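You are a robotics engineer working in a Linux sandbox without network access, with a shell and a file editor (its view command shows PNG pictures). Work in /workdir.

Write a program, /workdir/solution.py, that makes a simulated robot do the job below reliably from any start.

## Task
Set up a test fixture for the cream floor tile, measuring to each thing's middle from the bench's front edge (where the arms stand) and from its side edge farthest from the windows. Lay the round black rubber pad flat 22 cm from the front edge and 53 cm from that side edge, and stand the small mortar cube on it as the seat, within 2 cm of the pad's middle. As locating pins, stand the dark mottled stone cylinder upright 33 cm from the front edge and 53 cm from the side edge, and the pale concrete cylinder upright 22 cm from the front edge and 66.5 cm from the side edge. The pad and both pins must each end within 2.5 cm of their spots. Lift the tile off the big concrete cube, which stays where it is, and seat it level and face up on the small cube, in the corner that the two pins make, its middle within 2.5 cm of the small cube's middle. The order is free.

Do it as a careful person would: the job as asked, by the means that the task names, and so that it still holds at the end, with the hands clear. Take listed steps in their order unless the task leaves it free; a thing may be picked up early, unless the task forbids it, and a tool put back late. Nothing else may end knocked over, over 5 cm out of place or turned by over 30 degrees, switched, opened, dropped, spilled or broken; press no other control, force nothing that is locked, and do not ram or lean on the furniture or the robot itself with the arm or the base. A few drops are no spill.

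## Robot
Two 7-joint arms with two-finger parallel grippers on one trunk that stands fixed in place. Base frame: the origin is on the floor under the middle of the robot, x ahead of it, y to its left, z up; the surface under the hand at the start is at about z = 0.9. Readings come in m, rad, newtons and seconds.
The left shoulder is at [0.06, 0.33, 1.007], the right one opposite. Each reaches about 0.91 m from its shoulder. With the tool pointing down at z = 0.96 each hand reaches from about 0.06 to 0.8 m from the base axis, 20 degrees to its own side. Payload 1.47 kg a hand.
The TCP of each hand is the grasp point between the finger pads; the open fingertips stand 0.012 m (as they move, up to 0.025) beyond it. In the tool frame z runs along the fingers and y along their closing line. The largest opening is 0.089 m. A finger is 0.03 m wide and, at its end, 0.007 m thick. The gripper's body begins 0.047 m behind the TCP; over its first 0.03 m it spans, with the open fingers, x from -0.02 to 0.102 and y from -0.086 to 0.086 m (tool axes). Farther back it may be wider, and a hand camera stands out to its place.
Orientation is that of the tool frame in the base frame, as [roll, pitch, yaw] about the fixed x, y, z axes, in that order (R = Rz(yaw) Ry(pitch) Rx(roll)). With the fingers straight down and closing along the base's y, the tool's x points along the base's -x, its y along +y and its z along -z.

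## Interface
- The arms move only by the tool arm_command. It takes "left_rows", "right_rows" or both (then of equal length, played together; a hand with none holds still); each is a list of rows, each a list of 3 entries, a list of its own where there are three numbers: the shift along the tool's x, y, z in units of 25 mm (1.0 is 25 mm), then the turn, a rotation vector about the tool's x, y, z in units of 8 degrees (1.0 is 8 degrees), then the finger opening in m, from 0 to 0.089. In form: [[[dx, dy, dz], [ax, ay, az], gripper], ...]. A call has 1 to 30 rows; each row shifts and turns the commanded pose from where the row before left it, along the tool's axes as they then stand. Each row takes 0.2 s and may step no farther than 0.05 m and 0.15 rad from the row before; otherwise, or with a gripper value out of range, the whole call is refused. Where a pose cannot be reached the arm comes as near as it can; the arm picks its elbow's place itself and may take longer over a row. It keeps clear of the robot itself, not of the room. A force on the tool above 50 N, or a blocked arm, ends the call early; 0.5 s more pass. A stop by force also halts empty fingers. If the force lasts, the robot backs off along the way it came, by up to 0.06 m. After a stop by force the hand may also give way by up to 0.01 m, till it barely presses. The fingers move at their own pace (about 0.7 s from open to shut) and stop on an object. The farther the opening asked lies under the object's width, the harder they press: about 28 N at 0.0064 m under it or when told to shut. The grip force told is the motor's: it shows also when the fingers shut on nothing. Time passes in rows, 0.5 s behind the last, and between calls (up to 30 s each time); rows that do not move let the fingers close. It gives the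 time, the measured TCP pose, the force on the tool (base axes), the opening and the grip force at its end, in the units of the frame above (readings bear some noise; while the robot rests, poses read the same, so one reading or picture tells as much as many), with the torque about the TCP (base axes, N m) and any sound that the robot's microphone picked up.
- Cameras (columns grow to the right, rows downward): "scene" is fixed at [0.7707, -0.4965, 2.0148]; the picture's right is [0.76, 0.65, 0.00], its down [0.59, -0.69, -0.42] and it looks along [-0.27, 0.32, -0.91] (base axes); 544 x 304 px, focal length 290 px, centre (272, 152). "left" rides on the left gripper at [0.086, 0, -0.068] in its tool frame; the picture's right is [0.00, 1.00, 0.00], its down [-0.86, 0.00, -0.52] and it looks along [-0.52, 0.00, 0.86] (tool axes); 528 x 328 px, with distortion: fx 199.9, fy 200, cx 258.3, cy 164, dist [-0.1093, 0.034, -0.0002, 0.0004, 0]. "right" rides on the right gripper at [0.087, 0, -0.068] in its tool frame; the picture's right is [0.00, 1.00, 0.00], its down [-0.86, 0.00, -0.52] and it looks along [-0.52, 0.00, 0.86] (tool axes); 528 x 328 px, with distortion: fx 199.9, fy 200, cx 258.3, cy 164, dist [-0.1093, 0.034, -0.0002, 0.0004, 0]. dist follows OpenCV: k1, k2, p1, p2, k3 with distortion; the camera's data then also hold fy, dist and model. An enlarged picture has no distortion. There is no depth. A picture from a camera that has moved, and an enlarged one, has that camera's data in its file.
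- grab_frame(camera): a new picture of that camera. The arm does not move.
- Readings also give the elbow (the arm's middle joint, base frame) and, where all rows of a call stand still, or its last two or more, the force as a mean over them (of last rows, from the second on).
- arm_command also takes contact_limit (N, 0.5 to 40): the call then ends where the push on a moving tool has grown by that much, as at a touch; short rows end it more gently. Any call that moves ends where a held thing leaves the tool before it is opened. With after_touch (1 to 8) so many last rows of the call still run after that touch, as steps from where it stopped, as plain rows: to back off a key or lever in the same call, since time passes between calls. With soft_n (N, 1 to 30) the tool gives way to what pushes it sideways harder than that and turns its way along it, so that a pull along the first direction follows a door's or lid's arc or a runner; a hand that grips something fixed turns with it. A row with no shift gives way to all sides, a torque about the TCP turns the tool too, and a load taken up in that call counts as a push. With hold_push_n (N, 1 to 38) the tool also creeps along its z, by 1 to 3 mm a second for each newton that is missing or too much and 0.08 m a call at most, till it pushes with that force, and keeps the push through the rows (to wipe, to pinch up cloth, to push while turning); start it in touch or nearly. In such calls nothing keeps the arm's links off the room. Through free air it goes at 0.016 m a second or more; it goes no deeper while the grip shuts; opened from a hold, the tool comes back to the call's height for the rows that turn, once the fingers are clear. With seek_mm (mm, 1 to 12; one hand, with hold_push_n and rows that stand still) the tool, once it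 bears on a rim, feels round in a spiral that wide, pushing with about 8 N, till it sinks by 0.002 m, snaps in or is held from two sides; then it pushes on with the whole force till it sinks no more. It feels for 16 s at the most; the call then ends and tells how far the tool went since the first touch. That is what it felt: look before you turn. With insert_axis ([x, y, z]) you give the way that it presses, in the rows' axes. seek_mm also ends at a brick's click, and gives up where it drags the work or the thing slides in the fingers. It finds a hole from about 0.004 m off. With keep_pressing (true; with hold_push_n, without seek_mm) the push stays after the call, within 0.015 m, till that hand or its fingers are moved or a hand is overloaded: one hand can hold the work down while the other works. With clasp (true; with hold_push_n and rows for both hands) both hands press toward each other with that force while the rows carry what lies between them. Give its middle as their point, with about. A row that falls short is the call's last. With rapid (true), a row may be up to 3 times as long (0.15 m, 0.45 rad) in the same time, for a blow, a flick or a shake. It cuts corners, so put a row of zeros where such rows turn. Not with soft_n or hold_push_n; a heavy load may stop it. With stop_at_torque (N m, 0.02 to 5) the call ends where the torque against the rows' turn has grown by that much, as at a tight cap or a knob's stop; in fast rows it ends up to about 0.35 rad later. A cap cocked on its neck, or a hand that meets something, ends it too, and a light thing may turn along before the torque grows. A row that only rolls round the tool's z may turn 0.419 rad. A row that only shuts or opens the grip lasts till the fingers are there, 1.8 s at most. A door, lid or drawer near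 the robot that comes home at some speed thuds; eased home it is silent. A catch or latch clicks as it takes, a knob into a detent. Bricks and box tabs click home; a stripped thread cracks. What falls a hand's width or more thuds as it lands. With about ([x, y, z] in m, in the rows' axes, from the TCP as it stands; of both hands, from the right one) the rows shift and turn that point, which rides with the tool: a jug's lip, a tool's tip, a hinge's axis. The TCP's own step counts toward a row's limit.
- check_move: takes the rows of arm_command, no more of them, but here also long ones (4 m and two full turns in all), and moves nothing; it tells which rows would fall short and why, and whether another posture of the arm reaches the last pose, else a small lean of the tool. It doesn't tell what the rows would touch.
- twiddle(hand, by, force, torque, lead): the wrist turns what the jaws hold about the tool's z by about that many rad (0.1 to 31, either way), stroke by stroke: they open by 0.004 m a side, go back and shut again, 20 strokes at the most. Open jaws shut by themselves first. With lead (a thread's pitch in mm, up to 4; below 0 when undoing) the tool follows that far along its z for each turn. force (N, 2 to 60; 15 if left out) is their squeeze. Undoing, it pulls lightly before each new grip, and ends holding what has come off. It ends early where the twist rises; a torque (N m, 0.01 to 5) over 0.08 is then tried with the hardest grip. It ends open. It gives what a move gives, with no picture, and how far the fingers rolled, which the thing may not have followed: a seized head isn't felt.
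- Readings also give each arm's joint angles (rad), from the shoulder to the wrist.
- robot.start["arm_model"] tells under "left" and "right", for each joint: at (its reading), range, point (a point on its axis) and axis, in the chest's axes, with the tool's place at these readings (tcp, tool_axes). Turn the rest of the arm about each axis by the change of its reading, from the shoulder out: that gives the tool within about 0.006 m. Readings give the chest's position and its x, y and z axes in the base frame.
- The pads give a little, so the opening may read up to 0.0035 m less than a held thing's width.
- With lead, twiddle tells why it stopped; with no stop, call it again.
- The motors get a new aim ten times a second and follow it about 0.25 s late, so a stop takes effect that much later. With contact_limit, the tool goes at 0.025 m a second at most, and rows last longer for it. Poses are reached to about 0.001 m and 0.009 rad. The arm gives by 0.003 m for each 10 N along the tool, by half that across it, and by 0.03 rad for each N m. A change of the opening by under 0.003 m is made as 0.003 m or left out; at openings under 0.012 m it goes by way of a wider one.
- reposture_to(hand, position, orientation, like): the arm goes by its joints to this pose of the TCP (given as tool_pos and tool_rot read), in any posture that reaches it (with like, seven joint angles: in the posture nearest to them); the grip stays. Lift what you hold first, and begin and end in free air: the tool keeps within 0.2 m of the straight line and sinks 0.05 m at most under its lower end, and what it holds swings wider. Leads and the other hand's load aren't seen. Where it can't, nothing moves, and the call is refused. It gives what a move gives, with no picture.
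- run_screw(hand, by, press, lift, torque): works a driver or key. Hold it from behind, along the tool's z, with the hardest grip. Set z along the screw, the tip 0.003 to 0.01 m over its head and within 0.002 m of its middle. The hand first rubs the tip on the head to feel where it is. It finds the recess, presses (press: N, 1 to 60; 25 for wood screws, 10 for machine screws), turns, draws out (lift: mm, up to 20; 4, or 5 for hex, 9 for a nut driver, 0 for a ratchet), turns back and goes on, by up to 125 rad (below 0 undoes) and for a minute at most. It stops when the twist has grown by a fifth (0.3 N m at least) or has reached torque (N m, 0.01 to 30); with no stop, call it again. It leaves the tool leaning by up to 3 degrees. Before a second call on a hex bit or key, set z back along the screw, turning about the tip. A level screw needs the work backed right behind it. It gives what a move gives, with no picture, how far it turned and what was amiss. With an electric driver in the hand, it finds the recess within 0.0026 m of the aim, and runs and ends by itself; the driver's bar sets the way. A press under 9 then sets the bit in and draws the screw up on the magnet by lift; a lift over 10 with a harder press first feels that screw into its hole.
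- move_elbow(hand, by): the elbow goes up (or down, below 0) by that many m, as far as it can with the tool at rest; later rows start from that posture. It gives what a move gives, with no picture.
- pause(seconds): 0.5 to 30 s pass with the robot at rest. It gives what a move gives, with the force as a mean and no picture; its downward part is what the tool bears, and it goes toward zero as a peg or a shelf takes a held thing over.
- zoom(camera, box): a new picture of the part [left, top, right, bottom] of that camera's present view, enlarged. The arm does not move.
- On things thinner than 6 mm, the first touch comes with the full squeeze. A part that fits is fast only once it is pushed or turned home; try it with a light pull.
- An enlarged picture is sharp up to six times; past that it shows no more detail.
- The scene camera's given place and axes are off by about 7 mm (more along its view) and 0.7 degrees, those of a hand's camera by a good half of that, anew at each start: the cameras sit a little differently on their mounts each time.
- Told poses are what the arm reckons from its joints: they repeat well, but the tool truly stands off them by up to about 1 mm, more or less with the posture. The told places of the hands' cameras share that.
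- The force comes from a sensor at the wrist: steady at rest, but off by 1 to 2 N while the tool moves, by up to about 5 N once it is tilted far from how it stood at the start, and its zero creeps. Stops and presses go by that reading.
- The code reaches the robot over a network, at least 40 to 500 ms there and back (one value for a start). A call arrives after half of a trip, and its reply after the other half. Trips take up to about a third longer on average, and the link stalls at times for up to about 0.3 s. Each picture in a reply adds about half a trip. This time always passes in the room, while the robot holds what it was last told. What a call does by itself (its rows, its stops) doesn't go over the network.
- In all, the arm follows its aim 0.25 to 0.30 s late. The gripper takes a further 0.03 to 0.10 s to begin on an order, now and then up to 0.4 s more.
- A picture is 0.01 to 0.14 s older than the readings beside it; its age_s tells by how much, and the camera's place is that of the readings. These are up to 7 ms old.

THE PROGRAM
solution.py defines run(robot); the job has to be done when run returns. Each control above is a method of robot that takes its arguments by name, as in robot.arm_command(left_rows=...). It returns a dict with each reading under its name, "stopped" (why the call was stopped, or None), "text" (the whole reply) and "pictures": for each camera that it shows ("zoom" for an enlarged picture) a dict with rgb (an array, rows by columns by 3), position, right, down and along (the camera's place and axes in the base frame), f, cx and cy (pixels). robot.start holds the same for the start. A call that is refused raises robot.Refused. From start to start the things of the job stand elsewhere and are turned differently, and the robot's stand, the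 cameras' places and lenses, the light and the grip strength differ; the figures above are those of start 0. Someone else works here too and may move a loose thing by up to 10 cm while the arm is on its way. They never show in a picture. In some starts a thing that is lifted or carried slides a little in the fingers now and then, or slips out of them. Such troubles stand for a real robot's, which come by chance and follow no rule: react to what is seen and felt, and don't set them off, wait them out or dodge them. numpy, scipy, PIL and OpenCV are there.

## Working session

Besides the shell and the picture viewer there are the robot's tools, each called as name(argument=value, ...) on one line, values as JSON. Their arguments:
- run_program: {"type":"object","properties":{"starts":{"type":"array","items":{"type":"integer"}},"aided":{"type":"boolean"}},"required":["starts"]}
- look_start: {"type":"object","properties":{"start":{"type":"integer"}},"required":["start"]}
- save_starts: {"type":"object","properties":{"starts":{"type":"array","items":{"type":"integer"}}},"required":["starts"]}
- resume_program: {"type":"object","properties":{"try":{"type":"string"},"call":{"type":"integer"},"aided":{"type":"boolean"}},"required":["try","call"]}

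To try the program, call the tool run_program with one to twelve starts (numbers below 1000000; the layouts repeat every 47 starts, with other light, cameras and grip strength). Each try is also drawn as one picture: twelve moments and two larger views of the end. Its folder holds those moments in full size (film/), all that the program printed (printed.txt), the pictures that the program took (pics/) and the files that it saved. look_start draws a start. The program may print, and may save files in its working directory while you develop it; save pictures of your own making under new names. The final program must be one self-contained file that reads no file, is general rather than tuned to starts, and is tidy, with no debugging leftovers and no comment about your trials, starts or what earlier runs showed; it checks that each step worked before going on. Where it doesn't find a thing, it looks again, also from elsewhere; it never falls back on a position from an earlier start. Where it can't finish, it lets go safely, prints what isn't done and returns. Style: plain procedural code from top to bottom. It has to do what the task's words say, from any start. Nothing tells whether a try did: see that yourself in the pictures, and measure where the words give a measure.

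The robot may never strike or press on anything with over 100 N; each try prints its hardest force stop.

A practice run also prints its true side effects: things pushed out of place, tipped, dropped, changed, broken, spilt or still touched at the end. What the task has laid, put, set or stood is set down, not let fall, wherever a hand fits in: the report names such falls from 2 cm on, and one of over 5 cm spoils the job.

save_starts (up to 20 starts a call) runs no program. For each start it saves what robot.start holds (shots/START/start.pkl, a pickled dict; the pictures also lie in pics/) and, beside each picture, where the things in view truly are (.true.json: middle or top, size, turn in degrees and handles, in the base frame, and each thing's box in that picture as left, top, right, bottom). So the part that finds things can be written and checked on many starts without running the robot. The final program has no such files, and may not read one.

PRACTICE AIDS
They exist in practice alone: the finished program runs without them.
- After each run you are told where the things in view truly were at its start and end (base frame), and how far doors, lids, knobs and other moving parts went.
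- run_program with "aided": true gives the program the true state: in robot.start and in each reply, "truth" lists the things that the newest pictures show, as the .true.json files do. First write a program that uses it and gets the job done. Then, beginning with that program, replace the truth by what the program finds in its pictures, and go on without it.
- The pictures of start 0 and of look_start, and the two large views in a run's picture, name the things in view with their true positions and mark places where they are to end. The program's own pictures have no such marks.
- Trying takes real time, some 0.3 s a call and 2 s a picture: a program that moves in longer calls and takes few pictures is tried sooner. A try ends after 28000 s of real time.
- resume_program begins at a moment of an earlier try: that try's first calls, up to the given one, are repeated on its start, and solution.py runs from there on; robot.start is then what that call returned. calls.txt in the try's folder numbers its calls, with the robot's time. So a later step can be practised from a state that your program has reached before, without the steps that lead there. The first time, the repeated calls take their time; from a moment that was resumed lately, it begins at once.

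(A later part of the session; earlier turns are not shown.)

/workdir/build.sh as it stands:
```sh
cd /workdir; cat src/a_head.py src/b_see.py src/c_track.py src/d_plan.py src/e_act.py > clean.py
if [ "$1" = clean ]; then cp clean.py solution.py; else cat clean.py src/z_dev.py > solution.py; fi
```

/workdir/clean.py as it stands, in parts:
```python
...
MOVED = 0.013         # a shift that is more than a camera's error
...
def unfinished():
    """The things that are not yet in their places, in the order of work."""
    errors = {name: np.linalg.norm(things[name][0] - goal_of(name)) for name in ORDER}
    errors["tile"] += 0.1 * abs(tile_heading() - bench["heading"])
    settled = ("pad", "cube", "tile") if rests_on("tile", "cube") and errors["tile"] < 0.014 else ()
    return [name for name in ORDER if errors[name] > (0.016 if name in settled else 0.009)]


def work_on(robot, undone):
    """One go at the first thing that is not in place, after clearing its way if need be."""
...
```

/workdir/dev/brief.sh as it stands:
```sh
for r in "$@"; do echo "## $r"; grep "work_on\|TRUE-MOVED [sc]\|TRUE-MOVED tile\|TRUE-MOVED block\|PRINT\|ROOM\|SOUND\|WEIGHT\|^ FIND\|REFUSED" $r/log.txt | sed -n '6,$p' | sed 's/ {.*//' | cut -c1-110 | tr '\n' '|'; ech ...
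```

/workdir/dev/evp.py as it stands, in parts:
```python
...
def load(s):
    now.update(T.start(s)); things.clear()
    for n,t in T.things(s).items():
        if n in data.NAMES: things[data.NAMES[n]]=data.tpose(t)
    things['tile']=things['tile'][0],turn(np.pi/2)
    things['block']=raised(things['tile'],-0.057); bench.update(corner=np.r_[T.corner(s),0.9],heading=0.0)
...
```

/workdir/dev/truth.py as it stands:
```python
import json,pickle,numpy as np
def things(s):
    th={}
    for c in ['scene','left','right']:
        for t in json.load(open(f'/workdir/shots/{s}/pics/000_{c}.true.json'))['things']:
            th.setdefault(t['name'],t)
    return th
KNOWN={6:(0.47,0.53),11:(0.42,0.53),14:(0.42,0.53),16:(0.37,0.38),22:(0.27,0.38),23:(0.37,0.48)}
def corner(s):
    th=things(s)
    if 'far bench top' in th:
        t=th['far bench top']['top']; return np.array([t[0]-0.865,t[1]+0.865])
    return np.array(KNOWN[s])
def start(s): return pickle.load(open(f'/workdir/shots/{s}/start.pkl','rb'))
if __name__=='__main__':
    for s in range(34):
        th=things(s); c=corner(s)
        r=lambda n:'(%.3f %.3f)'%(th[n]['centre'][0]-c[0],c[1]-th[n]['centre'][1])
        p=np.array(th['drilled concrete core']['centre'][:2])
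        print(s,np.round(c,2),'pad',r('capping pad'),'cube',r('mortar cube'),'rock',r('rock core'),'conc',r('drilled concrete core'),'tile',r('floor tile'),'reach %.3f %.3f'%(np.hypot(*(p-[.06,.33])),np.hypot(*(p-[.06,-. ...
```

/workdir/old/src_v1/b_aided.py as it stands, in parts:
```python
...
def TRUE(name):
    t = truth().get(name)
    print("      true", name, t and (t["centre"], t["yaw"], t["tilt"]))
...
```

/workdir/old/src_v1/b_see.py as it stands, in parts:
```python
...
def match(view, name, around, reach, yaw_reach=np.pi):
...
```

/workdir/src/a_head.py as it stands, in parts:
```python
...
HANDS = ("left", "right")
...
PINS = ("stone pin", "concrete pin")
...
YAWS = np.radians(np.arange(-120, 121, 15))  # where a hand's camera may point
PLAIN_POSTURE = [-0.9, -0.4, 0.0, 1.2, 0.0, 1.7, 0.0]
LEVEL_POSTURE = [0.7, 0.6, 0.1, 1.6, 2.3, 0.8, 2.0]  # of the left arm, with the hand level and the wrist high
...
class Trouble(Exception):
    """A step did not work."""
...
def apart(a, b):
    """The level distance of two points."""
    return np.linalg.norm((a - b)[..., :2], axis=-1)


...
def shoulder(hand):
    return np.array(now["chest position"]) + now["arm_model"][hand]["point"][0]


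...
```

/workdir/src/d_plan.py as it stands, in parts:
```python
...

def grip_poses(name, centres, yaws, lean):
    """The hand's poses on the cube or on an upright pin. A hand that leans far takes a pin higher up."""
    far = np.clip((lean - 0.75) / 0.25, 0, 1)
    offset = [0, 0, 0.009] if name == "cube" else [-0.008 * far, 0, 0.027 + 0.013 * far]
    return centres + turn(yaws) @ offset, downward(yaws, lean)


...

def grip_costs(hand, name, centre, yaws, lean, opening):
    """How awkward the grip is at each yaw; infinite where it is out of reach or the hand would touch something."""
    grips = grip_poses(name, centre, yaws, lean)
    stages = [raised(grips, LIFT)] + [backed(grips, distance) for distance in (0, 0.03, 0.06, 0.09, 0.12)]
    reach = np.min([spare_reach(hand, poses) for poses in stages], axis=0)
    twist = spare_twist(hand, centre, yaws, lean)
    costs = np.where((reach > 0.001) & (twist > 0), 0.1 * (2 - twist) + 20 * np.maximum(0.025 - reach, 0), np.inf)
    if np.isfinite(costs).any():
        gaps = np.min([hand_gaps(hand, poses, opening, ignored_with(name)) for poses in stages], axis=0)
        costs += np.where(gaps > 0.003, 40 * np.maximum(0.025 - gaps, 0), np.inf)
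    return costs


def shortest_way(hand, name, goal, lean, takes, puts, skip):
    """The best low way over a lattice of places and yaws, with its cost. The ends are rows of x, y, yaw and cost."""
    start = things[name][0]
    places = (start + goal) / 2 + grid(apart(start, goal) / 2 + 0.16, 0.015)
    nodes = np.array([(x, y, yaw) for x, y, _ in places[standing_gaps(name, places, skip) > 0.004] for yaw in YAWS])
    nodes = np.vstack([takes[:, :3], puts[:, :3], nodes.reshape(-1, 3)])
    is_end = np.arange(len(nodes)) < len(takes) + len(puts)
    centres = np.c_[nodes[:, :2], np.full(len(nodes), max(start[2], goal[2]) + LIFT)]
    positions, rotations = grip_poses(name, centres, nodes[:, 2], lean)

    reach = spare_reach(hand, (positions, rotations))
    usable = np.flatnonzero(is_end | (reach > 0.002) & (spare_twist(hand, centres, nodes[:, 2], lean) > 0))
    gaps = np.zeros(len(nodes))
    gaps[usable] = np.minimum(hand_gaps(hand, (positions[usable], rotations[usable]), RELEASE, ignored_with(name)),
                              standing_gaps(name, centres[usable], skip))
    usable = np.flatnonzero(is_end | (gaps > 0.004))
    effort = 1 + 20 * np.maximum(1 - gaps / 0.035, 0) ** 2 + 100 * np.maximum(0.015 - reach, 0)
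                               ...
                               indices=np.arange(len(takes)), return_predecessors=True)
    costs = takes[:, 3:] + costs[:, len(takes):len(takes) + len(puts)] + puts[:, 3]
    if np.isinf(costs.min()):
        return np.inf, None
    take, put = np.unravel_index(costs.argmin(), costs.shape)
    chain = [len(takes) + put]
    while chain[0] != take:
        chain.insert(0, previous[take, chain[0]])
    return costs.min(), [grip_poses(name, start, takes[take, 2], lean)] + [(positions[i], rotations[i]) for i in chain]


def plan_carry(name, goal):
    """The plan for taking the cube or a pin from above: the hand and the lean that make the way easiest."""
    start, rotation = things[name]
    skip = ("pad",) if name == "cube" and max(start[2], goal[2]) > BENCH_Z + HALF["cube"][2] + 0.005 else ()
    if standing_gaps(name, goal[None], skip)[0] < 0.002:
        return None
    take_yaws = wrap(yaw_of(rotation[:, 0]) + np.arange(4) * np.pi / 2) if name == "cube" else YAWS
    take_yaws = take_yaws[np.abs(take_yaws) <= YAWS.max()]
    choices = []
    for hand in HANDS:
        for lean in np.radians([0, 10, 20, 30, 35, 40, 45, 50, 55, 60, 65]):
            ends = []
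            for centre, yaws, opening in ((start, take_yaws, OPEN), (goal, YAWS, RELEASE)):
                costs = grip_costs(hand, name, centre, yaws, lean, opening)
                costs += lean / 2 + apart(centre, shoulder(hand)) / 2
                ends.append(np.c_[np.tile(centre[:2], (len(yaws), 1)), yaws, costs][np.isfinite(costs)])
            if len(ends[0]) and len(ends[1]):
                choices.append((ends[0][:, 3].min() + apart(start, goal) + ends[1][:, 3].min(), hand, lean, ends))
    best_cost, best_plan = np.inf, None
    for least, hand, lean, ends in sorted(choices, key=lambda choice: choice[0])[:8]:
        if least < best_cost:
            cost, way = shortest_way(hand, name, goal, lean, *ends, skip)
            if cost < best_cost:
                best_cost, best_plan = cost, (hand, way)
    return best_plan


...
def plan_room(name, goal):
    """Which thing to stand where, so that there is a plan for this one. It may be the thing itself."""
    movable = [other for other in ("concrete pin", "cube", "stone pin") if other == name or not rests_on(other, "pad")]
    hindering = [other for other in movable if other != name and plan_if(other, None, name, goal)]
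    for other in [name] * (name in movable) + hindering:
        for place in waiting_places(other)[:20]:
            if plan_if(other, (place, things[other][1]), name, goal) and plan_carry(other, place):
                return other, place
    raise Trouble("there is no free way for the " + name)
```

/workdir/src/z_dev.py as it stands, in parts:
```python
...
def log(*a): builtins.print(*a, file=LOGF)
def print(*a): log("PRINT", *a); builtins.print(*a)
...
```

run_program(starts=[24,26,27,29,30,31,32,33], aided=true)

```text
start 24: the program ran to its end; ended at 355 s after 203 calls; force stops 0; side effects: none; picture: runs/015_start24/film.png
truly, at the start (base frame, m): capping pad middle [0.514, 0.295, 0.906], turned -175.0 degrees; far bench top top [1.285, -0.335, 0.9], turned -90.0 degrees; mortar cube middle [0.647, 0.23, 0.925], turned -18.0 degrees; rock core middle [0.506, 0.118, 0.95], turned 92.0 degrees; drilled concrete core middle [0.845, -0.333, 0.95], turned 155.0 degrees; floor tile middle [0.573, -0.34, 1.007], turned -90.0 degrees; concrete cube middle [0.573, -0.34, 0.95], turned -90.0 degrees; far bench front first drawer middle [0.61, 0.215, 0.769], slid to 0.0 (shut 0.0, open 0.38)
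truly, at the end (base frame, m): capping pad middle [0.642, -0.001, 0.906], turned -166.0 degrees; far bench top top [1.285, -0.335, 0.9], turned -90.0 degrees; mortar cube middle [0.642, -0.001, 0.938], turned -30.0 degrees; rock core middle [0.75, -0.001, 0.95], turned 96.0 degrees; drilled concrete core middle [0.641, -0.133, 0.95], turned -115.0 degrees; floor tile middle [0.642, -0.003, 0.97], turned -90.0 degrees
truly, parts that move: far bench front first drawer slides from 0 (shut) to 380 (open) mm: 0 at the start, 0 to 0 on the way, 0 at the end; far bench front second drawer slides from 0 (shut) to 380 (open) mm: 0 at the start, 0 to 0 on the way, 0 at the end
The fixture is set up.

start 26: the program ran to its end; ended at 406 s after 209 calls; force stops 0; side effects: none; picture: runs/015_start26/film.png
truly, at the start (base frame, m): capping pad middle [0.411, 0.487, 0.906], turned -76.0 degrees; far bench top top [1.185, -0.135, 0.9], turned -90.0 degrees; mortar cube middle [0.528, 0.45, 0.925], turned 138.0 degrees; rock core middle [0.382, 0.167, 0.95], turned -130.0 degrees; drilled concrete core middle [0.886, 0.202, 0.95], turned -38.0 degrees; floor tile middle [0.469, -0.14, 1.007], turned -90.0 degrees; concrete cube middle [0.469, -0.14, 0.95], turned -90.0 degrees; far bench front first drawer middle [0.51, 0.415, 0.769], slid to 0.0 (shut 0.0, open 0.38)
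truly, at the end (base frame, m): capping pad middle [0.538, 0.203, 0.906], turned -77.0 degrees; rock core middle [0.649, 0.201, 0.95], turned -115.0 degrees; drilled concrete core middle [0.537, 0.065, 0.95], turned -113.0 degrees; floor tile middle [0.54, 0.198, 0.97], turned -90.0 degrees; black plastic tray middle [0.51, -0.7, 0.95], turned -90.0 degrees
truly, parts that move: far bench front first drawer slides from 0 (shut) to 380 (open) mm: 0 at the start, 0 to 0 on the way, 0 at the end; far bench front second drawer slides from 0 (shut) to 380 (open) mm: 0 at the start, 0 to 0 on the way, 0 at the end
The fixture is set up.

start 27: the program ran to its end; ended at 403 s after 179 calls; force stops 0; side effects: none; picture: runs/015_start27/film.png
truly, at the start (base frame, m): capping pad middle [0.47, 0.33, 0.906], turned -90.0 degrees; far bench top top [1.235, -0.285, 0.9], turned -90.0 degrees; mortar cube middle [0.608, 0.287, 0.925], turned 1.0 degrees; rock core middle [0.538, 0.169, 0.95], turned -118.0 degrees; drilled concrete core middle [0.789, -0.305, 0.95], turned 153.0 degrees; floor tile middle [0.55, -0.31, 1.007], turned -90.0 degrees; concrete cube middle [0.55, -0.31, 0.95], turned -90.0 degrees
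truly, at the end (base frame, m): capping pad middle [0.594, 0.05, 0.906], turned -91.0 degrees; far bench top top [1.235, -0.285, 0.9], turned -90.0 degrees; mortar cube middle [0.594, 0.049, 0.938], turned -45.0 degrees; rock core middle [0.703, 0.049, 0.95], turned -117.0 degrees; drilled concrete core middle [0.593, -0.085, 0.95], turned -114.0 degrees; floor tile middle [0.594, 0.047, 0.97], turned -89.0 degrees
truly, parts that move: far bench front first drawer slides from 0 (shut) to 380 (open) mm: 0 at the start, 0 to 0 on the way, 0 at the end; far bench front second drawer slides from 0 (shut) to 380 (open) mm: 0 at the start, 0 to 0 on the way, 0 at the end
The fixture is set up.

start 29: the program ran to its end; ended at 435 s after 236 calls; force stops 0; side effects: none; picture: runs/015_start29/film.png
truly, at the start (base frame, m): capping pad middle [0.538, 0.356, 0.906], turned 9.0 degrees; far bench top top [1.335, -0.285, 0.9], turned -90.0 degrees; mortar cube middle [0.698, 0.316, 0.925], turned -108.0 degrees; rock core middle [0.689, 0.172, 0.95], turned -1.0 degrees; drilled concrete core middle [0.915, 0.154, 0.95], turned 151.0 degrees; floor tile middle [0.627, -0.29, 1.007], turned -90.0 degrees; concrete cube middle [0.627, -0.29, 0.95], turned -90.0 degrees
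truly, at the end (base frame, m): rock core middle [0.803, 0.051, 0.95], turned -1.0 degrees; drilled concrete core middle [0.692, -0.087, 0.95], turned 119.0 degrees; floor tile middle [0.695, 0.046, 0.97], turned -90.0 degrees
truly, parts that move: far bench front first drawer slides from 0 (shut) to 380 (open) mm: 0 at the start, 0 to 0 on the way, 0 at the end; far bench front second drawer slides from 0 (shut) to 380 (open) mm: 0 at the start, 0 to 0 on the way, 0 at the end
The fixture is set up.

start 30: the program ran to its end; ended at 370 s after 197 calls; force stops 0; side effects: none; picture: runs/015_start30/film.png
truly, at the start (base frame, m): capping pad middle [0.441, 0.368, 0.906], turned -27.0 degrees; far bench top top [1.235, -0.285, 0.9], turned -90.0 degrees; mortar cube middle [0.584, 0.32, 0.925], turned 93.0 degrees; rock core middle [0.507, 0.205, 0.95], turned 0.0 degrees; drilled concrete core middle [0.84, -0.286, 0.95], turned 156.0 degrees; floor tile middle [0.531, -0.29, 1.007], turned -90.0 degrees; concrete cube middle [0.531, -0.29, 0.95], turned -90.0 degrees
truly, at the end (base frame, m): capping pad middle [0.595, 0.048, 0.906], turned -23.0 degrees; far bench top top [1.235, -0.285, 0.9], turned -90.0 degrees; mortar cube middle [0.595, 0.048, 0.938], turned 45.0 degrees; rock core middle [0.702, 0.049, 0.95], turned 0.0 degrees; drilled concrete core middle [0.593, -0.087, 0.95], turned -114.0 degrees; floor tile middle [0.593, 0.048, 0.97], turned -90.0 degrees
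truly, parts that move: far bench front first drawer slides from 0 (shut) to 380 (open) mm: 0 at the start, 0 to 0 on the way, 0 at the end; far bench front second drawer slides from 0 (shut) to 380 (open) mm: 0 at the start, 0 to 0 on the way, 0 at the end
The fixture is set up.

start 31: the program ran to its end; ended at 327 s after 167 calls; force stops 0; side effects: none; picture: runs/015_start31/film.png
truly, at the start (base frame, m): capping pad middle [0.468, 0.344, 0.906], turned 59.0 degrees; far bench top top [1.235, -0.285, 0.9], turned -90.0 degrees; mortar cube middle [0.607, 0.318, 0.925], turned 18.0 degrees; rock core middle [0.438, 0.029, 0.95], turned -103.0 degrees; drilled concrete core middle [0.907, -0.08, 0.95], turned 175.0 degrees; floor tile middle [0.53, -0.29, 1.007], turned -90.0 degrees; concrete cube middle [0.53, -0.29, 0.95], turned -90.0 degrees
truly, at the end (base frame, m): capping pad middle [0.592, 0.049, 0.906], turned 65.0 degrees; far bench top top [1.235, -0.285, 0.9], turned -90.0 degrees; mortar cube middle [0.591, 0.05, 0.938], turned -45.0 degrees; rock core middle [0.703, 0.049, 0.95], turned -103.0 degrees; drilled concrete core middle [0.953, 0.002, 0.95], turned -170.0 degrees; floor tile middle [0.594, 0.046, 0.97], turned -90.0 degrees
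truly, parts that move: far bench front first drawer slides from 0 (shut) to 380 (open) mm: 0 at the start, 0 to 0 on the way, 0 at the end; far bench front second drawer slides from 0 (shut) to 380 (open) mm: 0 at the start, 0 to 0 on the way, 0 at the end
Trouble: there is no free way for the concrete pin
Trouble: there is no free way for the concrete pin
Trouble: there is no free way for the concrete pin
Trouble: there is no free way for the concrete pin
Not in place: concrete pin

start 32: the program ran to its end; ended at 388 s after 212 calls; force stops 0; side effects: none; picture: runs/015_start32/film.png
truly, at the start (base frame, m): capping pad middle [0.455, 0.332, 0.906], turned 171.0 degrees; far bench top top [1.235, -0.285, 0.9], turned -90.0 degrees; mortar cube middle [0.65, 0.304, 0.925], turned -92.0 degrees; rock core middle [0.481, 0.089, 0.95], turned 131.0 degrees; drilled concrete core middle [0.945, -0.153, 0.95], turned 8.0 degrees; floor tile middle [0.55, -0.29, 1.007], turned -90.0 degrees; concrete cube middle [0.55, -0.29, 0.95], turned -90.0 degrees
truly, at the end (base frame, m): capping pad middle [0.595, 0.052, 0.906], turned 172.0 degrees; far bench top top [1.235, -0.285, 0.9], turned -90.0 degrees; mortar cube middle [0.594, 0.054, 0.938], turned -135.0 degrees; rock core middle [0.704, 0.053, 0.95], turned 131.0 degrees; drilled concrete core middle [0.594, -0.084, 0.95], turned 86.0 degrees; floor tile middle [0.597, 0.048, 0.97], turned -90.0 degrees
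truly, parts that move: far bench front first drawer slides from 0 (shut) to 380 (open) mm: 0 at the start, 0 to 0 on the way, 0 at the end; far bench front second drawer slides from 0 (shut) to 380 (open) mm: 0 at the start, 0 to 0 on the way, 0 at the end
The fixture is set up.

start 33: the program ran to its end; ended at 311 s after 150 calls; force stops 0; side effects: none; picture: runs/015_start33/film.png
truly, at the start (base frame, m): capping pad middle [0.441, 0.3, 0.906], turned -90.0 degrees; far bench top top [1.235, -0.335, 0.9], turned -90.0 degrees; mortar cube middle [0.584, 0.261, 0.925], turned 24.0 degrees; rock core middle [0.501, 0.174, 0.95], turned 82.0 degrees; drilled concrete core middle [0.91, -0.203, 0.95], turned -64.0 degrees; floor tile middle [0.521, -0.34, 1.007], turned -90.0 degrees; concrete cube middle [0.521, -0.34, 0.95], turned -90.0 degrees
truly, at the end (base frame, m): capping pad middle [0.595, 0.003, 0.906], turned -85.0 degrees; far bench top top [1.235, -0.335, 0.9], turned -90.0 degrees; mortar cube middle [0.596, 0.003, 0.938], turned -45.0 degrees; rock core middle [0.703, 0.004, 0.95], turned 68.0 degrees; drilled concrete core middle [0.958, -0.135, 0.95], turned -66.0 degrees; floor tile middle [0.594, -0.001, 0.97], turned -89.0 degrees
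truly, parts that move: far bench front first drawer slides from 0 (shut) to 380 (open) mm: 0 at the start, 0 to 0 on the way, 0 at the end; far bench front second drawer slides from 0 (shut) to 380 (open) mm: 0 at the start, 0 to 0 on the way, 0 at the end
Trouble: there is no free way for the concrete pin
Trouble: there is no free way for the concrete pin
Trouble: there is no free way for the concrete pin
Trouble: there is no free way for the concrete pin
Not in place: concrete pin
```

```bash
cd /workdir; bash dev/brief.sh runs/015_*; for s in 31 33; do echo "#### $s"; awk '/work_on concrete/{f=1} f' runs/015_start$s/log.txt | cut -c1-170 | grep -v "      force \|see pad\|see cube\|see stone\|see tile" | head -20; done
```

```text
## runs/015_start24
== work_on stone pin|   TRUE-MOVED stone pin [85, 411] [60, 367] 0.95 96.0 0| WEIGHT stone pin 6.2|== work_on pad|== work_on pad|== work_on cube| WEIGHT cube 3.0|== work_on tile| WEIGHT tile 8.9|== work_on concrete pin| WEIGHT concrete pin 5.4|PRINT The fixture is set up.|
## runs/015_start26
== work_on stone pin| WEIGHT stone pin 6.3|== work_on pad|== work_on pad|== work_on cube| WEIGHT cube 3.0|== work_on tile| WEIGHT tile 9.3|== work_on concrete pin| WEIGHT concrete pin 5.4|PRINT The fixture is set up.|
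## runs/015_start27
== work_on stone pin| WEIGHT stone pin 6.1|== work_on pad|== work_on pad|== work_on cube| WEIGHT cube 2.9|== work_on tile| WEIGHT tile 9.1|== work_on concrete pin| WEIGHT concrete pin 5.7|PRINT The fixture is set up.|
## runs/015_start29
== work_on stone pin| WEIGHT stone pin 6.1|== work_on pad|== work_on cube| WEIGHT cube 3.0|== work_on tile| WEIGHT tile 8.9|== work_on concrete pin| WEIGHT concrete pin 5.2|== work_on concrete pin| WEIGHT concrete pin 5.4|PRINT The fixture is set up.|
## runs/015_start30
 FIND concrete pin|== work_on stone pin| WEIGHT stone pin 5.7|== work_on pad|== work_on pad|== work_on cube| WEIGHT cube 2.9|== work_on tile| WEIGHT tile 8.7|== work_on concrete pin| WEIGHT concrete pin 5.1|PRINT The fixture is set up.|
## runs/015_start31
== work_on stone pin| WEIGHT stone pin 6.3|== work_on pad|== work_on cube| WEIGHT cube 3.1|== work_on tile| WEIGHT tile 8.7|== work_on concrete pin|   TRUE-MOVED concrete pin [535, 660] [581, 578] 0.95 -170.0 0|== work_on concrete pin|PRINT Trouble: there is no free way for the concrete pin|== work_on concrete pin|PRINT Trouble: there is no free way for the concrete pin|== work_on concrete pin|PRINT Trouble: there is no free way for the concrete pin|== work_on concrete pin|PRINT Trouble: there is no free way for the concrete pin|PRINT Not in place: concrete pin|
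## runs/015_start32
 FIND concrete pin|== work_on stone pin| WEIGHT stone pin 6.2|== work_on pad|== work_on cube| WEIGHT cube 2.6|== work_on tile| WEIGHT tile 8.6|== work_on concrete pin| ROOM concrete pin [380, 820] 1s|   TRUE-MOVED concrete pin [573, 734] [524, 790] 0.95 10.0 0| WEIGHT concrete pin 5.5|== work_on concrete pin| WEIGHT concrete pin 5.4|PRINT The fixture is set up.|
## runs/015_start33
== work_on stone pin|   TRUE-MOVED stone pin [127, 359] [128, 355] 0.95 83.0 0| WEIGHT stone pin 6.3|== work_on pad|== work_on cube| WEIGHT cube 3.2|== work_on tile| WEIGHT tile 8.7|== work_on concrete pin|   TRUE-MOVED concrete pin [534, 737] [583, 669] 0.95 -66.0 0|== work_on concrete pin|PRINT Trouble: there is no free way for the concrete pin|== work_on concrete pin|PRINT Trouble: there is no free way for the concrete pin|== work_on concrete pin|PRINT Trouble: there is no free way for the concrete pin|== work_on concrete pin|PRINT Trouble: there is no free way for the concrete pin|PRINT Not in place: concrete pin|
#### 31
== work_on concrete pin {'tile': [223, 532], 'block': [158, 867], 'pad': [221, 530], 'stone pin': [331, 530], 'concrete pin': [542, 658], 'cube': [219, 529]}
 plan concrete pin [542, 658] -> [220, 665] ('right', 'lean 55', 'yaw', array([15., 75.]), [[535, 660], [479, 664], [419, 663], [360, 695], [300, 710], [240, 709], [218, 
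 plan concrete pin [542, 658] -> [220, 665] ('right', 'lean 55', 'yaw', array([15., 75.]), [[535, 660], [479, 664], [419, 663], [360, 695], [300, 710], [240, 709], [218, 
   c154 t271.0 right [439, 686] z157 err [-2. -1.  0.] 0.3 F [0.7, 0.3, 0.3] o 0.0888 0.0 
  view #56 right c155
     see concrete pin 0.56/1.00 [534, 660] shift 8 ERR [-1.  0.  0.] next 0.56
 plan concrete pin [534, 660] -> [220, 665] ('right', 'lean 55', 'yaw', array([15., 75.]), [[528, 662], [476, 665], [416, 664], [355, 694], [296, 711], [236, 710]]) 0.5s
   c156 t272.7 right [433, 687] z156 err [ 1. -0. -1.] 0.4 F [0.9, 0.5, -0.5] o 0.0888 0.0 
  view #57 right c157
     see concrete pin 0.59/1.00 [534, 660] shift 0 ERR [-1.  0.  0.] next 0.59
   TRUE-MOVED concrete pin [535, 660] [581, 578] 0.95 -170.0 0
   c158 t277.0 right [481, 674] z124 err [ 0. -0.  1.] 0.2 F [0.5, 0.2, 0.0] o 0.0888 0.0 
  view #58 right c159
     see concrete pin 0.60/1.00 [580, 579] shift 93 ERR [-1. -1.  0.] next 0.23
   c160 t278.8 right [432, 687] z156 err [-1.  0. -1.] 0.2 F [0.9, 0.4, -0.2] o 0.0888 0.1 
  view #59 right c161
     see concrete pin 0.60/1.00 [580, 578] shift 1 ERR [-1.  0.  0.] next 0.60
 plan concrete pin [580, 578] -> [220, 665] None 0.1s
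   c162 t280.8 right [433, 686] z270 err [ 0.  1. -0.] 0.1 F [-0.2, 0.2, 0.0] o 0.0888 0.0 
   c163 t284.0 right [-93, 1177] z350 err [1. 1. 0.] 0.2 F [0.7, 0.6, 0.1] o 0.0888 0.2 
#### 33
== work_on concrete pin {'tile': [221, 533], 'block': [145, 871], 'pad': [222, 530], 'stone pin': [329, 528], 'concrete pin': [527, 751], 'cube': [222, 530]}
 plan concrete pin [527, 751] -> [220, 666] ('right', 'lean 45', 'yaw', array([15., 90.]), [[526, 751], [462, 739], [402, 739], [343, 739], [283, 709], [224, 694]]) 0.9s
 plan concrete pin [527, 751] -> [220, 666] ('right', 'lean 45', 'yaw', array([15., 90.]), [[526, 751], [462, 739], [402, 739], [343, 739], [283, 709], [224, 694]]) 0.8s
   c137 t267.4 right [444, 774] z165 err [ 0. -2.  1.] 0.4 F [-0.1, 0.1, -0.5] o 0.0889 0.0 
  view #49 right c138
     see concrete pin 0.53/1.00 [533, 736] shift 16 ERR [-1.  2.  0.] next 0.23
 plan concrete pin [533, 736] -> [220, 666] ('right', 'lean 55', 'yaw', array([15., 75.]), [[526, 737], [460, 733], [400, 732], [340, 732], [281, 719], [223, 691]]) 0.8s
   c139 t269.7 right [431, 762] z157 err [-0. -0.  0.] 0.4 F [-0.1, 0.2, 0.0] o 0.0889 0.1 
  view #50 right c140
     see concrete pin 0.53/1.00 [533, 736] shift 0 ERR [-2.  1.  0.] next 0.53
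   TRUE-MOVED concrete pin [534, 737] [583, 669] 0.95 -66.0 0
   c141 t273.5 right [480, 749] z122 err [ 1.  0. -0.] 0.1 F [0.1, 0.4, -0.1] o 0.0889 0.1 
  view #51 right c142
     see concrete pin 0.57/1.00 [581, 669] shift 83 ERR [-1.  0.  0.] next 0.25
   c143 t275.7 right [431, 762] z156 err [ 0.  1. -0.] 0.4 F [0.0, 0.3, -0.5] o 0.0889 0.1 
  view #52 right c144
     see concrete pin 0.57/1.00 [581, 668] shift 1 ERR [-2.  1.  0.] next 0.57
 plan concrete pin [581, 668] -> [220, 666] None 0.1s
   c145 t277.7 right [432, 762] z269 err [ 0. -0. -1.] 0.1 F [0.1, 0.1, -0.6] o 0.0889 0.0 
   c146 t280.3 right [-98, 1133] z351 err [-1. -1.  1.] 0.2 F [0.1, -0.1, -0.7] o 0.0889 0.1 
```

```bash
cd /workdir; python3 - <<'EOF'
import glob,re,numpy as np
for d in sorted(glob.glob('runs/01[1-5]_*')):
    L=open(d+'/log.txt').read().split('\n'); last=None; n=0; w=None
    for i,l in enumerate(L):
        if re.match(r'   c\d+ t',l): last=l
        if 'work_on' in l: n+=1; w=l.split('{')[0]
        m=re.match(r'   TRUE-MOVED (.*?) \[(-?\d+), (-?\d+)\] \[(-?\d+), (-?\d+)\]',l)
        if m:
            a=np.array([int(x) for x in m.groups()[1:]]); dd=np.hypot(*(a[2:]-a[:2]))
            nxt=next(x for x in L[i:] if re.match(r'   c\d+ t',x))
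            if dd>25 and ' o 0.08' in nxt or m[1] in('cube',) and dd>25: print(d[5:],n,w,m[1],a,round(dd),'|',last[3:45],'->',nxt[3:45])
EOF
```

```text
011_start16 1 == work_on stone pin  stone pin [ 45 536  80 497] 52 | c20 t37.1 right [28, 547] z195 err [ 0. -0 -> c22 t40.8 right [37, 542] z136 err [ 0. -0
012_start9 1 == work_on stone pin  stone pin [282 378 192 361] 92 | c19 t36.9 right [280, 377] z195 err [-1. - -> c21 t40.2 right [281, 376] z136 err [-0.  
013_start11 1 == work_on stone pin  stone pin [ 34 350  61 433] 87 | c26 t45.2 left [-21, 331] z181 err [ 1.  0 -> c28 t48.7 left [8, 339] z129 err [ 1.  1. 
013_start13 7 == work_on concrete pin  concrete pin [239 702 161 730] 83 | c202 t438.9 right [227, 717] z194 err [-1. -> c204 t443.7 right [233, 712] z138 err [-0.
014_start22 1 == work_on stone pin  stone pin [ 67 522 140 512] 74 | c21 t35.9 right [68, 518] z199 err [-1.  1 -> c23 t39.5 right [69, 519] z138 err [ 0. -0
014_start23 8 == work_on concrete pin  concrete pin [481 754 522 666] 97 | c182 t332.5 right [420, 751] z180 err [-1. -> c184 t336.1 right [451, 754] z129 err [ 0.
015_start24 1 == work_on stone pin  stone pin [ 85 411  60 367] 51 | c19 t37.6 left [34, 379] z181 err [0. 0. 0 -> c21 t41.3 left [61, 395] z129 err [ 1. -0.
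015_start31 5 == work_on concrete pin  concrete pin [535 660 581 578] 94 | c156 t272.7 right [433, 687] z156 err [ 1. -> c158 t277.0 right [481, 674] z124 err [ 0.
015_start32 5 == work_on concrete pin  concrete pin [573 734 524 790] 74 | c146 t278.3 right [460, 732] z142 err [-0. -> c148 t282.5 right [513, 732] z118 err [-1.
015_start33 5 == work_on concrete pin  concrete pin [534 737 583 669] 84 | c139 t269.7 right [431, 762] z157 err [-0. -> c141 t273.5 right [480, 749] z122 err [ 1.
```

```bash
cd /workdir; cat > /tmp/t8.py <<'EOF'
import sys; sys.path.insert(0,'dev')
import truth as T, numpy as np
from scipy.spatial.transform import Rotation as R
from scipy.optimize import minimize
rng=np.random.default_rng(0); Ds=[]; D0=[]
for s in range(34):
    p=np.array(T.things(s)['drilled concrete core']['centre'][:2]); D0.append(min(np.hypot(*(p-[.06,y])) for y in(.33,-.33)))
    a=rng.uniform(0,6.283,4000); q=p+rng.uniform(.05,.1,4000)[:,None]*np.c_[np.cos(a),np.sin(a)]
    Ds.append(np.minimum(np.hypot(*(q-[.06,.33]).T),np.hypot(*(q-[.06,-.33]).T)))
Ds=np.array(Ds); print(np.sort(D0).round(3))
for d in (.905,.912,.926,.935,.945,.955): print(d,(Ds>d).mean().round(3))
m=T.start(0)['arm_model']['right']; print({k:np.round(v,4).tolist() for k,v in m.items()})
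def fk(q):
    p=np.array(m['tcp']); A=np.array(m['tool_axes'])
    for j in range(6,-1,-1):
        r=R.from_rotvec(np.array(m['axis'][j])*(q[j]-m['at'][j])); p=m['point'][j]+r.apply(p-m['point'][j])
    return p
best=max(((lambda r:(-r.fun,r.x))(minimize(lambda q:-np.linalg.norm(fk(q)-m['point'][0]),rng.uniform(0,2,7),bounds=m['range'])) for _ in range(5)),key=lambda x:x[0]); print(best)
EOF
python3 /tmp/t8.py; grep -n "c1[4-6][0-9] " runs/015_start32/log.txt | cut -c1-140 | head -12; grep -n "plan concrete" runs/015_start32/log.txt | cut -c1-150 | head -8
```

```text
[0.601 0.63  0.69  0.701 0.703 0.729 0.747 0.759 0.765 0.772 0.775 0.777
 0.78  0.781 0.785 0.79  0.8   0.813 0.819 0.822 0.836 0.836 0.845 0.848
 0.851 0.851 0.853 0.857 0.859 0.872 0.873 0.88  0.883 0.903]
0.905 0.11
0.912 0.091
0.926 0.059
0.935 0.041
0.945 0.026
0.955 0.015
339:   c140 t262.9 left [191, 383] z72 err [0. 1. 0.] 1.1 F [-0.2, 0.9, 0.0] o 0.0275 0.0 
342:   c142 t265.2 left [192, 383] z270 err [ 0. -0.  0.] 0.1 F [-0.2, 0.6, -0.3] o 0.0275 0.0 
343:   c143 t269.3 left [-95, -17] z351 err [-0. -0.  1.] 0.2 F [-0.3, -0.4, -0.2] o 0.0275 0.0 
356:   c146 t278.3 right [460, 732] z142 err [-0.  0.  2.] 0.1 F [2.2, -0.5, 0.5] o 0.0888 0.0 
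364:   c148 t282.5 right [513, 732] z118 err [-1.  0.  3.] 0.2 F [3.2, 0.4, 2.7] o 0.0888 0.1 stopped in row 13 (right hand): the force on t
370:   c150 t284.4 right [459, 732] z139 err [-1. -0. -2.] 0.5 F [2.2, -0.6, 0.9] o 0.0888 0.0 
378:   c152 t286.2 right [459, 732] z191 err [-0.  1.  1.] 0.1 F [2.1, -0.6, 0.7] o 0.0888 0.1 
379:   c153 t288.1 right [442, 811] z163 err [ 0. -1. -0.] 0.1 F [1.8, -0.9, 0.2] o 0.0888 0.1 
383:   c155 t291.6 right [484, 799] z121 err [ 1.  0. -0.] 0.1 F [1.5, -0.9, 0.6] o 0.0888 0.1 
387:   c157 t295.2 right [523, 789] z79 err [-0. -0. -0.] 0.1 F [1.6, -0.6, 0.6] o 0.0888 0.1 
392:   c160 t298.5 right [523, 788] z79  F [2.2, -2.6, 0.3] o 0.0536 28.5 
393:   c161 t300.1 right [524, 788] z97 err [0. 0. 0.] 0.2 F [1.7, -0.5, -4.9] o 0.0536 27.5 
351: plan concrete pin [576, 732] -> [220, 666] None 0.1s
352: plan concrete pin [576, 732] -> [220, 666] None 0.1s
353: plan concrete pin [380, 820] -> [220, 666] ('right', 'lean 20', 'yaw', array([15., 90.]), [[380, 820], [315, 773], [255, 713]]) 0.5s
355: plan concrete pin [576, 732] -> [380, 820] ('right', 'lean 65', 'yaw', array([ -0., -45.]), [[568, 732], [515, 744], [456, 772], [398, 815]]) 0.4
377: plan concrete pin [525, 788] -> [380, 820] ('right', 'lean 45', 'yaw', array([15., 15.]), [[524, 788], [466, 819], [406, 819]]) 0.3s
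437: plan concrete pin [380, 820] -> [220, 666] ('right', 'lean 20', 'yaw', array([15., 90.]), [[380, 820], [315, 773], [255, 713]]) 0.5s
438: plan concrete pin [380, 820] -> [220, 666] ('right', 'lean 20', 'yaw', array([15., 90.]), [[380, 820], [315, 773], [255, 713]]) 0.5sTraceback (most recent call last):
  File "/tmp/t8.py", line 12, in <module>
    m=T.start(0)['arm_model']['right']; print({k:np.round(v,4).tolist() for k,v in m.items()})
                                                 ~~~~~~~~^^^^^
    return _wrapfunc(a, 'round', decimals=decimals, out=out)
    return _wrapit(obj, method, *args, **kwds)
    result = getattr(arr, method)(*args, **kwds)
numpy._core._exceptions._UFuncOutputCastingError: Cannot cast ufunc 'multiply' output from dtype('float64') to dtype('bool') with casting rule 'same_kind'
```

```bash
cd /workdir; cp -r src old/src_v2b; python3 - <<'EOF'
def edit(p, pairs):
    s=open(p).read()
    for old,new in pairs:
        assert s.count(old)==1,(p,old)
        s=s.replace(old,new)
    open(p,'w').write(s)
edit('src/d_plan.py',[
('''def grip_poses(name, centres, yaws, lean):
    """The hand's poses on the cube or on an upright pin. A hand that leans far takes a pin higher up."""
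    far = np.clip((lean - 0.75) / 0.25, 0, 1)
    offset = [0, 0, 0.009] if name == "cube" else [-0.008 * far, 0, 0.027 + 0.013 * far]
''','''def grip_poses(name, centres, yaws, lean, short):
    """The hand's poses on the cube or an upright pin. A hand that leans far takes a pin higher up, and short of it."""
    far = np.clip((lean - 0.75) / 0.25, 0, 1)
    offset = [0, 0, 0.009] if name == "cube" else [-0.008 * far - short, 0, 0.027 + 0.013 * far - 0.15 * short]
'''),
('''def grip_costs(hand, name, centre, yaws, lean, opening):''','''def grip_costs(hand, name, centre, yaws, lean, short, opening):'''),
('''    grips = grip_poses(name, centre, yaws, lean)''','''    grips = grip_poses(name, centre, yaws, lean, short)'''),
('''def shortest_way(hand, name, goal, lean, takes, puts, skip):''','''def shortest_way(hand, name, goal, lean, short, takes, puts, skip):'''),
('''    positions, rotations = grip_poses(name, centres, nodes[:, 2], lean)''','''    positions, rotations = grip_poses(name, centres, nodes[:, 2], lean, short)'''),
('''    return costs.min(), [grip_poses(name, start, takes[take, 2], lean)] + [(positions[i], rotations[i]) for i in chain]
''','''    way = [(positions[i], rotations[i]) for i in chain]
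    return costs.min(), [grip_poses(name, start, takes[take, 2], lean, short)] + way
'''),
('''        for lean in np.radians([0, 10, 20, 30, 35, 40, 45, 50, 55, 60, 65]):
''','''        grips = [(lean, 0.0) for lean in LEANS]
        if name in PINS and apart(start, shoulder(hand)) > ARMS_LENGTH and apart(start, goal) < 0.07:
            grips += [(lean, short) for lean in LEANS[-3:] for short in (0.01, 0.018, 0.024, 0.029)]
        for lean, short in grips:
'''),
('''                costs = grip_costs(hand, name, centre, yaws, lean, opening)
                costs += lean / 2 + apart(centre, shoulder(hand)) / 2
''','''                costs = grip_costs(hand, name, centre, yaws, lean, short, opening)
                costs += (lean + apart(centre, shoulder(hand))) / 2 + 40 * short
'''),
('''                choices.append((ends[0][:, 3].min() + apart(start, goal) + ends[1][:, 3].min(), hand, lean, ends))
''','''                least = ends[0][:, 3].min() + apart(start, goal) + ends[1][:, 3].min()
                choices.append((least, hand, lean, short, ends))
'''),
('''    for least, hand, lean, ends in sorted(''','''    for least, hand, lean, short, ends in sorted('''),
('''shortest_way(hand, name, goal, lean, *ends, skip)''','''shortest_way(hand, name, goal, lean, short, *ends, skip)'''),
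('''    raise Trouble("there is no free way for the " + name)''','''    for hand in HANDS:
        inward = (shoulder(hand) - things[name][0]) * [1, 1, 0]
        place = things[name][0] + 0.05 * inward / np.linalg.norm(inward)
        if name in PINS and np.linalg.norm(inward) > ARMS_LENGTH and plan_carry(name, place):
            return name, place
    raise Trouble("there is no free way for the " + name)'''),
])
edit('src/a_head.py',[
('''PLAIN_POSTURE =''','''LEANS = np.radians([0, 10, 20, 30, 35, 40, 45, 50, 55, 60, 65])
ARMS_LENGTH = 0.87  # a pin beyond this may have to be drawn nearer with the very fingertips
PLAIN_POSTURE ='''),
])
EOF
bash build.sh; cat > dev/far.py <<'EOF'
# which places of the concrete pin can be handled once the rest is built
import sys
args=sys.argv[1:]; sys.argv=['x']
exec(open('/workdir/dev/evp.py').read().split("if __name__")[0])
for s in map(int,args):
    load(s); out=[]
    while unfinished()[0]!='concrete pin': work_on(None,unfinished())
    built=dict(things); print('layout',s,T.corner(s))
    for D in (0.86,0.88,0.9,0.91,0.92,0.93,0.94):
        row=''
        for y in np.arange(0.2,-0.46,-0.06):
            things.update(built); things['concrete pin']=np.array([0.06+np.sqrt(D*D-(abs(y)-0.33)**2),y,0.95]),np.eye(3); out=[]
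            try:
                for _ in range(5):
                    if unfinished(): work_on(None,unfinished())
                row+=' %d'%len(out) if not unfinished() else ' ?'
            except Trouble: row+=' -'
        print(D,row,flush=True)
EOF
(timeout 570 python3 dev/far.py 33 6 > /tmp/f0.txt 2>&1 & timeout 570 python3 dev/far.py 31 4 > /tmp/f1.txt 2>&1; wait); paste /tmp/f0.txt /tmp/f1.txt
```

```text
layout 33 [0.37 0.53]	layout 31 [0.37 0.58]
0.86  1 1 1 1 1 1 1 1 1 1 1 1	0.86  1 1 1 1 1 1 1 1 1 1 1 1
0.88  1 1 1 1 1 1 1 1 1 1 1 1	0.88  1 1 1 1 1 1 1 1 1 1 1 1
0.9  2 2 2 2 1 1 1 1 1 1 1 1	0.9  2 2 2 2 1 1 1 1 1 1 1 1
0.91  2 2 2 2 2 2 2 2 2 2 2 2	0.91  2 2 2 2 2 2 2 2 2 2 2 2
0.92  2 2 2 2 2 2 2 2 2 2 2 2	0.92  2 2 2 2 2 2 2 2 2 2 2 2
```

run_program(starts=[33,31], aided=true)

```text
start 33: the program ran to its end; ended at 410 s after 221 calls; force stops 0; side effects: none; picture: runs/016_start33/film.png
truly, at the start (base frame, m): capping pad middle [0.441, 0.3, 0.906], turned -90.0 degrees; far bench top top [1.235, -0.335, 0.9], turned -90.0 degrees; mortar cube middle [0.584, 0.261, 0.925], turned 24.0 degrees; rock core middle [0.501, 0.174, 0.95], turned 82.0 degrees; drilled concrete core middle [0.91, -0.203, 0.95], turned -64.0 degrees; floor tile middle [0.521, -0.34, 1.007], turned -90.0 degrees; concrete cube middle [0.521, -0.34, 0.95], turned -90.0 degrees
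truly, at the end (base frame, m): capping pad middle [0.596, 0.002, 0.906], turned -85.0 degrees; far bench top top [1.235, -0.335, 0.9], turned -90.0 degrees; mortar cube middle [0.597, 0.002, 0.938], turned -30.0 degrees; rock core middle [0.703, 0.004, 0.95], turned 67.0 degrees; drilled concrete core middle [0.596, -0.134, 0.95], turned 34.0 degrees; floor tile middle [0.594, -0.001, 0.97], turned -90.0 degrees
truly, parts that move: far bench front first drawer slides from 0 (shut) to 380 (open) mm: 0 at the start, 0 to 0 on the way, 0 at the end; far bench front second drawer slides from 0 (shut) to 380 (open) mm: 0 at the start, 0 to 0 on the way, 0 at the end
The concrete pin has slipped.
The fixture is set up.

start 31: the program ran to its end; ended at 395 s after 223 calls; force stops 0; side effects: none; picture: runs/016_start31/film.png
truly, at the start (base frame, m): capping pad middle [0.468, 0.344, 0.906], turned 59.0 degrees; far bench top top [1.235, -0.285, 0.9], turned -90.0 degrees; mortar cube middle [0.607, 0.318, 0.925], turned 18.0 degrees; rock core middle [0.438, 0.029, 0.95], turned -103.0 degrees; drilled concrete core middle [0.907, -0.08, 0.95], turned 175.0 degrees; floor tile middle [0.53, -0.29, 1.007], turned -90.0 degrees; concrete cube middle [0.53, -0.29, 0.95], turned -90.0 degrees
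truly, at the end (base frame, m): capping pad middle [0.591, 0.049, 0.906], turned 94.0 degrees; far bench top top [1.235, -0.285, 0.9], turned -90.0 degrees; mortar cube middle [0.591, 0.049, 0.938], turned -30.0 degrees; rock core middle [0.701, 0.049, 0.95], turned -102.0 degrees; drilled concrete core middle [0.592, -0.084, 0.95], turned -125.0 degrees; floor tile middle [0.593, 0.047, 0.97], turned -90.0 degrees
truly, parts that move: far bench front first drawer slides from 0 (shut) to 380 (open) mm: 0 at the start, 0 to 0 on the way, 0 at the end; far bench front second drawer slides from 0 (shut) to 380 (open) mm: 0 at the start, 0 to 0 on the way, 0 at the end
The fixture is set up.
```

```bash
cd /workdir; bash dev/brief.sh runs/016_*; awk '/work_on concrete/{f=1} f' runs/016_start33/log.txt | cut -c1-170 | grep -v "      force \|see pad\|see cube\|see stone\|see tile" | head -40
```

```text
## runs/016_start31
== work_on stone pin| WEIGHT stone pin 6.1|== work_on pad|   TRUE-MOVED cube [236, 261] [242, 265] 0.925 20.0 0|   TRUE-MOVED cube [242, 265] [254, 272] 0.925 26.0 0|== work_on pad| ROOM cube [380, 270] 1s| WEIGHT cube 2.9|== work_on cube| WEIGHT cube 3.1|== work_on tile| WEIGHT tile 8.7|== work_on concrete pin| WEIGHT concrete pin 5.5|PRINT The fixture is set up.|
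## runs/016_start33
 FIND concrete pin|== work_on stone pin| WEIGHT stone pin 6.3|== work_on pad|== work_on cube| WEIGHT cube 2.8|== work_on tile| WEIGHT tile 8.9|== work_on concrete pin| WEIGHT concrete pin 5.3|PRINT The concrete pin has slipped.|== work_on concrete pin| WEIGHT concrete pin 4.9|== work_on concrete pin| WEIGHT concrete pin 5.1|PRINT The fixture is set up.|
== work_on concrete pin {'tile': [221, 532], 'block': [146, 870], 'pad': [223, 529], 'stone pin': [329, 528], 'concrete pin': [535, 736], 'cube': [223, 530]}
 plan concrete pin [535, 736] -> [220, 665] ('right', 'lean 55', 'yaw', array([15., 75.]), [[529, 738], [461, 733], [401, 733], [341, 732], [281, 732], [224, 691]]) 1.0s
 plan concrete pin [535, 736] -> [220, 665] ('right', 'lean 55', 'yaw', array([15., 75.]), [[529, 738], [461, 733], [401, 733], [341, 732], [281, 732], [224, 691]]) 0.9s
   c138 t272.7 right [434, 763] z157 err [0. 0. 1.] 0.2 F [-0.2, 0.0, -0.7] o 0.0889 0.0 
  view #50 right c139
     see concrete pin 0.54/1.00 [533, 735] shift 3 ERR [-1.  2.  0.] next 0.54
   c140 t276.5 right [482, 751] z123 err [ 0. -0.  1.] 0.3 F [0.3, 0.3, 0.4] o 0.0889 0.0 
  view #51 right c141
     see concrete pin 0.52/1.00 [533, 735] shift 1 ERR [-1.  1.  0.] next 0.52
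   c142 t280.2 right [529, 738] z87 err [ 0.  0. -1.] 0.3 F [0.2, 0.5, 0.1] o 0.0889 0.1 
  view #52 right c143
     see concrete pin 0.50/1.00 [536, 735] shift 3 ERR [2. 1. 0.] next 0.50
   c145 t283.4 right [529, 737] z87  F [0.2, 2.6, 0.4] o 0.0536 25.2 
   c146 t285.0 right [529, 739] z106 err [-0. -1. -0.] 0.2 F [0.4, 0.4, -5.6] o 0.0536 24.5 
 WEIGHT concrete pin 5.3
   c149 t290.0 right [491, 733] z106 err [ 0.  0. -0.] 0.5 F [0.2, -0.2, -5.4] o 0.0536 24.8 
  view #53 scene c151
   c152 t293.6 right [480, 733] z110 err [34. -0.  4.] 0.5 F [-1.3, 0.8, -1.4] o 0.0536 24.7 stopped in row 5 (right hand): the force on the tool changed by as much as wa
PRINT The concrete pin has slipped.
   c154 t296.1 right [481, 734] z110 err [ 0. -0. 30.] 0.1 F [-0.1, -0.2, -1.7] o 0.0536 24.9 stopped in row 3 (right hand): the force on the tool changed by as much as w
   c155 t297.6 right [481, 734] z110  F [0.1, 0.2, -0.2] o 0.0723 0.0 
   c156 t300.1 right [410, 753] z191 err [1. 0. 0.] 0.3 F [0.3, -0.1, 0.1] o 0.0723 0.1 
  view #54 right c157
     see concrete pin 0.54/1.00 [490, 730] shift 3 ERR [-1.  2.  0.] next 0.54
   c158 t302.1 right [411, 753] z270 err [ 1.  0. -0.] 0.2 F [0.6, 0.2, -0.8] o 0.0723 0.0 
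   c159 t305.6 right [-97, 1131] z350 err [ 0. -0.  0.] 0.0 F [0.1, -0.3, -0.1] o 0.0723 0.0 
  view #55 scene c160
     see concrete pin 0.55/1.00 [493, 732] shift 3 ERR [ 2. -0.  0.] next 0.55
== work_on concrete pin {'tile': [221, 532], 'block': [146, 870], 'pad': [223, 529], 'stone pin': [329, 528], 'concrete pin': [490, 730], 'cube': [223, 530]}
 plan concrete pin [490, 730] -> [220, 665] ('right', 'lean 40', 'yaw', array([15., 90.]), [[490, 730], [430, 728], [370, 728], [310, 728], [250, 697], [220, 665]]) 0.6s
 plan concrete pin [490, 730] -> [220, 665] ('right', 'lean 40', 'yaw', array([15., 90.]), [[490, 730], [430, 728], [370, 728], [310, 728], [250, 697], [220, 665]]) 0.6s
   c161 t312.8 right [416, 749] z169 err [ 0.  1. -0.] 0.3 F [0.4, 0.4, -0.3] o 0.0889 0.0 
  view #56 right c162
     see concrete pin 0.58/1.00 [490, 731] shift 1 ERR [-1.  1.  0.] next 0.58
   c163 t316.4 right [453, 740] z123 err [-0. -0.  0.] 0.4 F [0.4, 0.3, 0.3] o 0.0889 0.1 
  view #57 right c164
     see concrete pin 0.65/1.00 [492, 731] shift 2 ERR [0. 1. 0.] next 0.65
   c165 t320.3 right [490, 730] z78 err [-0.  0.  1.] 0.3 F [0.0, 0.0, -0.1] o 0.0889 0.0 
  view #58 right c166
     see concrete pin 0.36/0.83 [493, 732] shift 2 ERR [ 1. -0.  0.] next 0.36
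```

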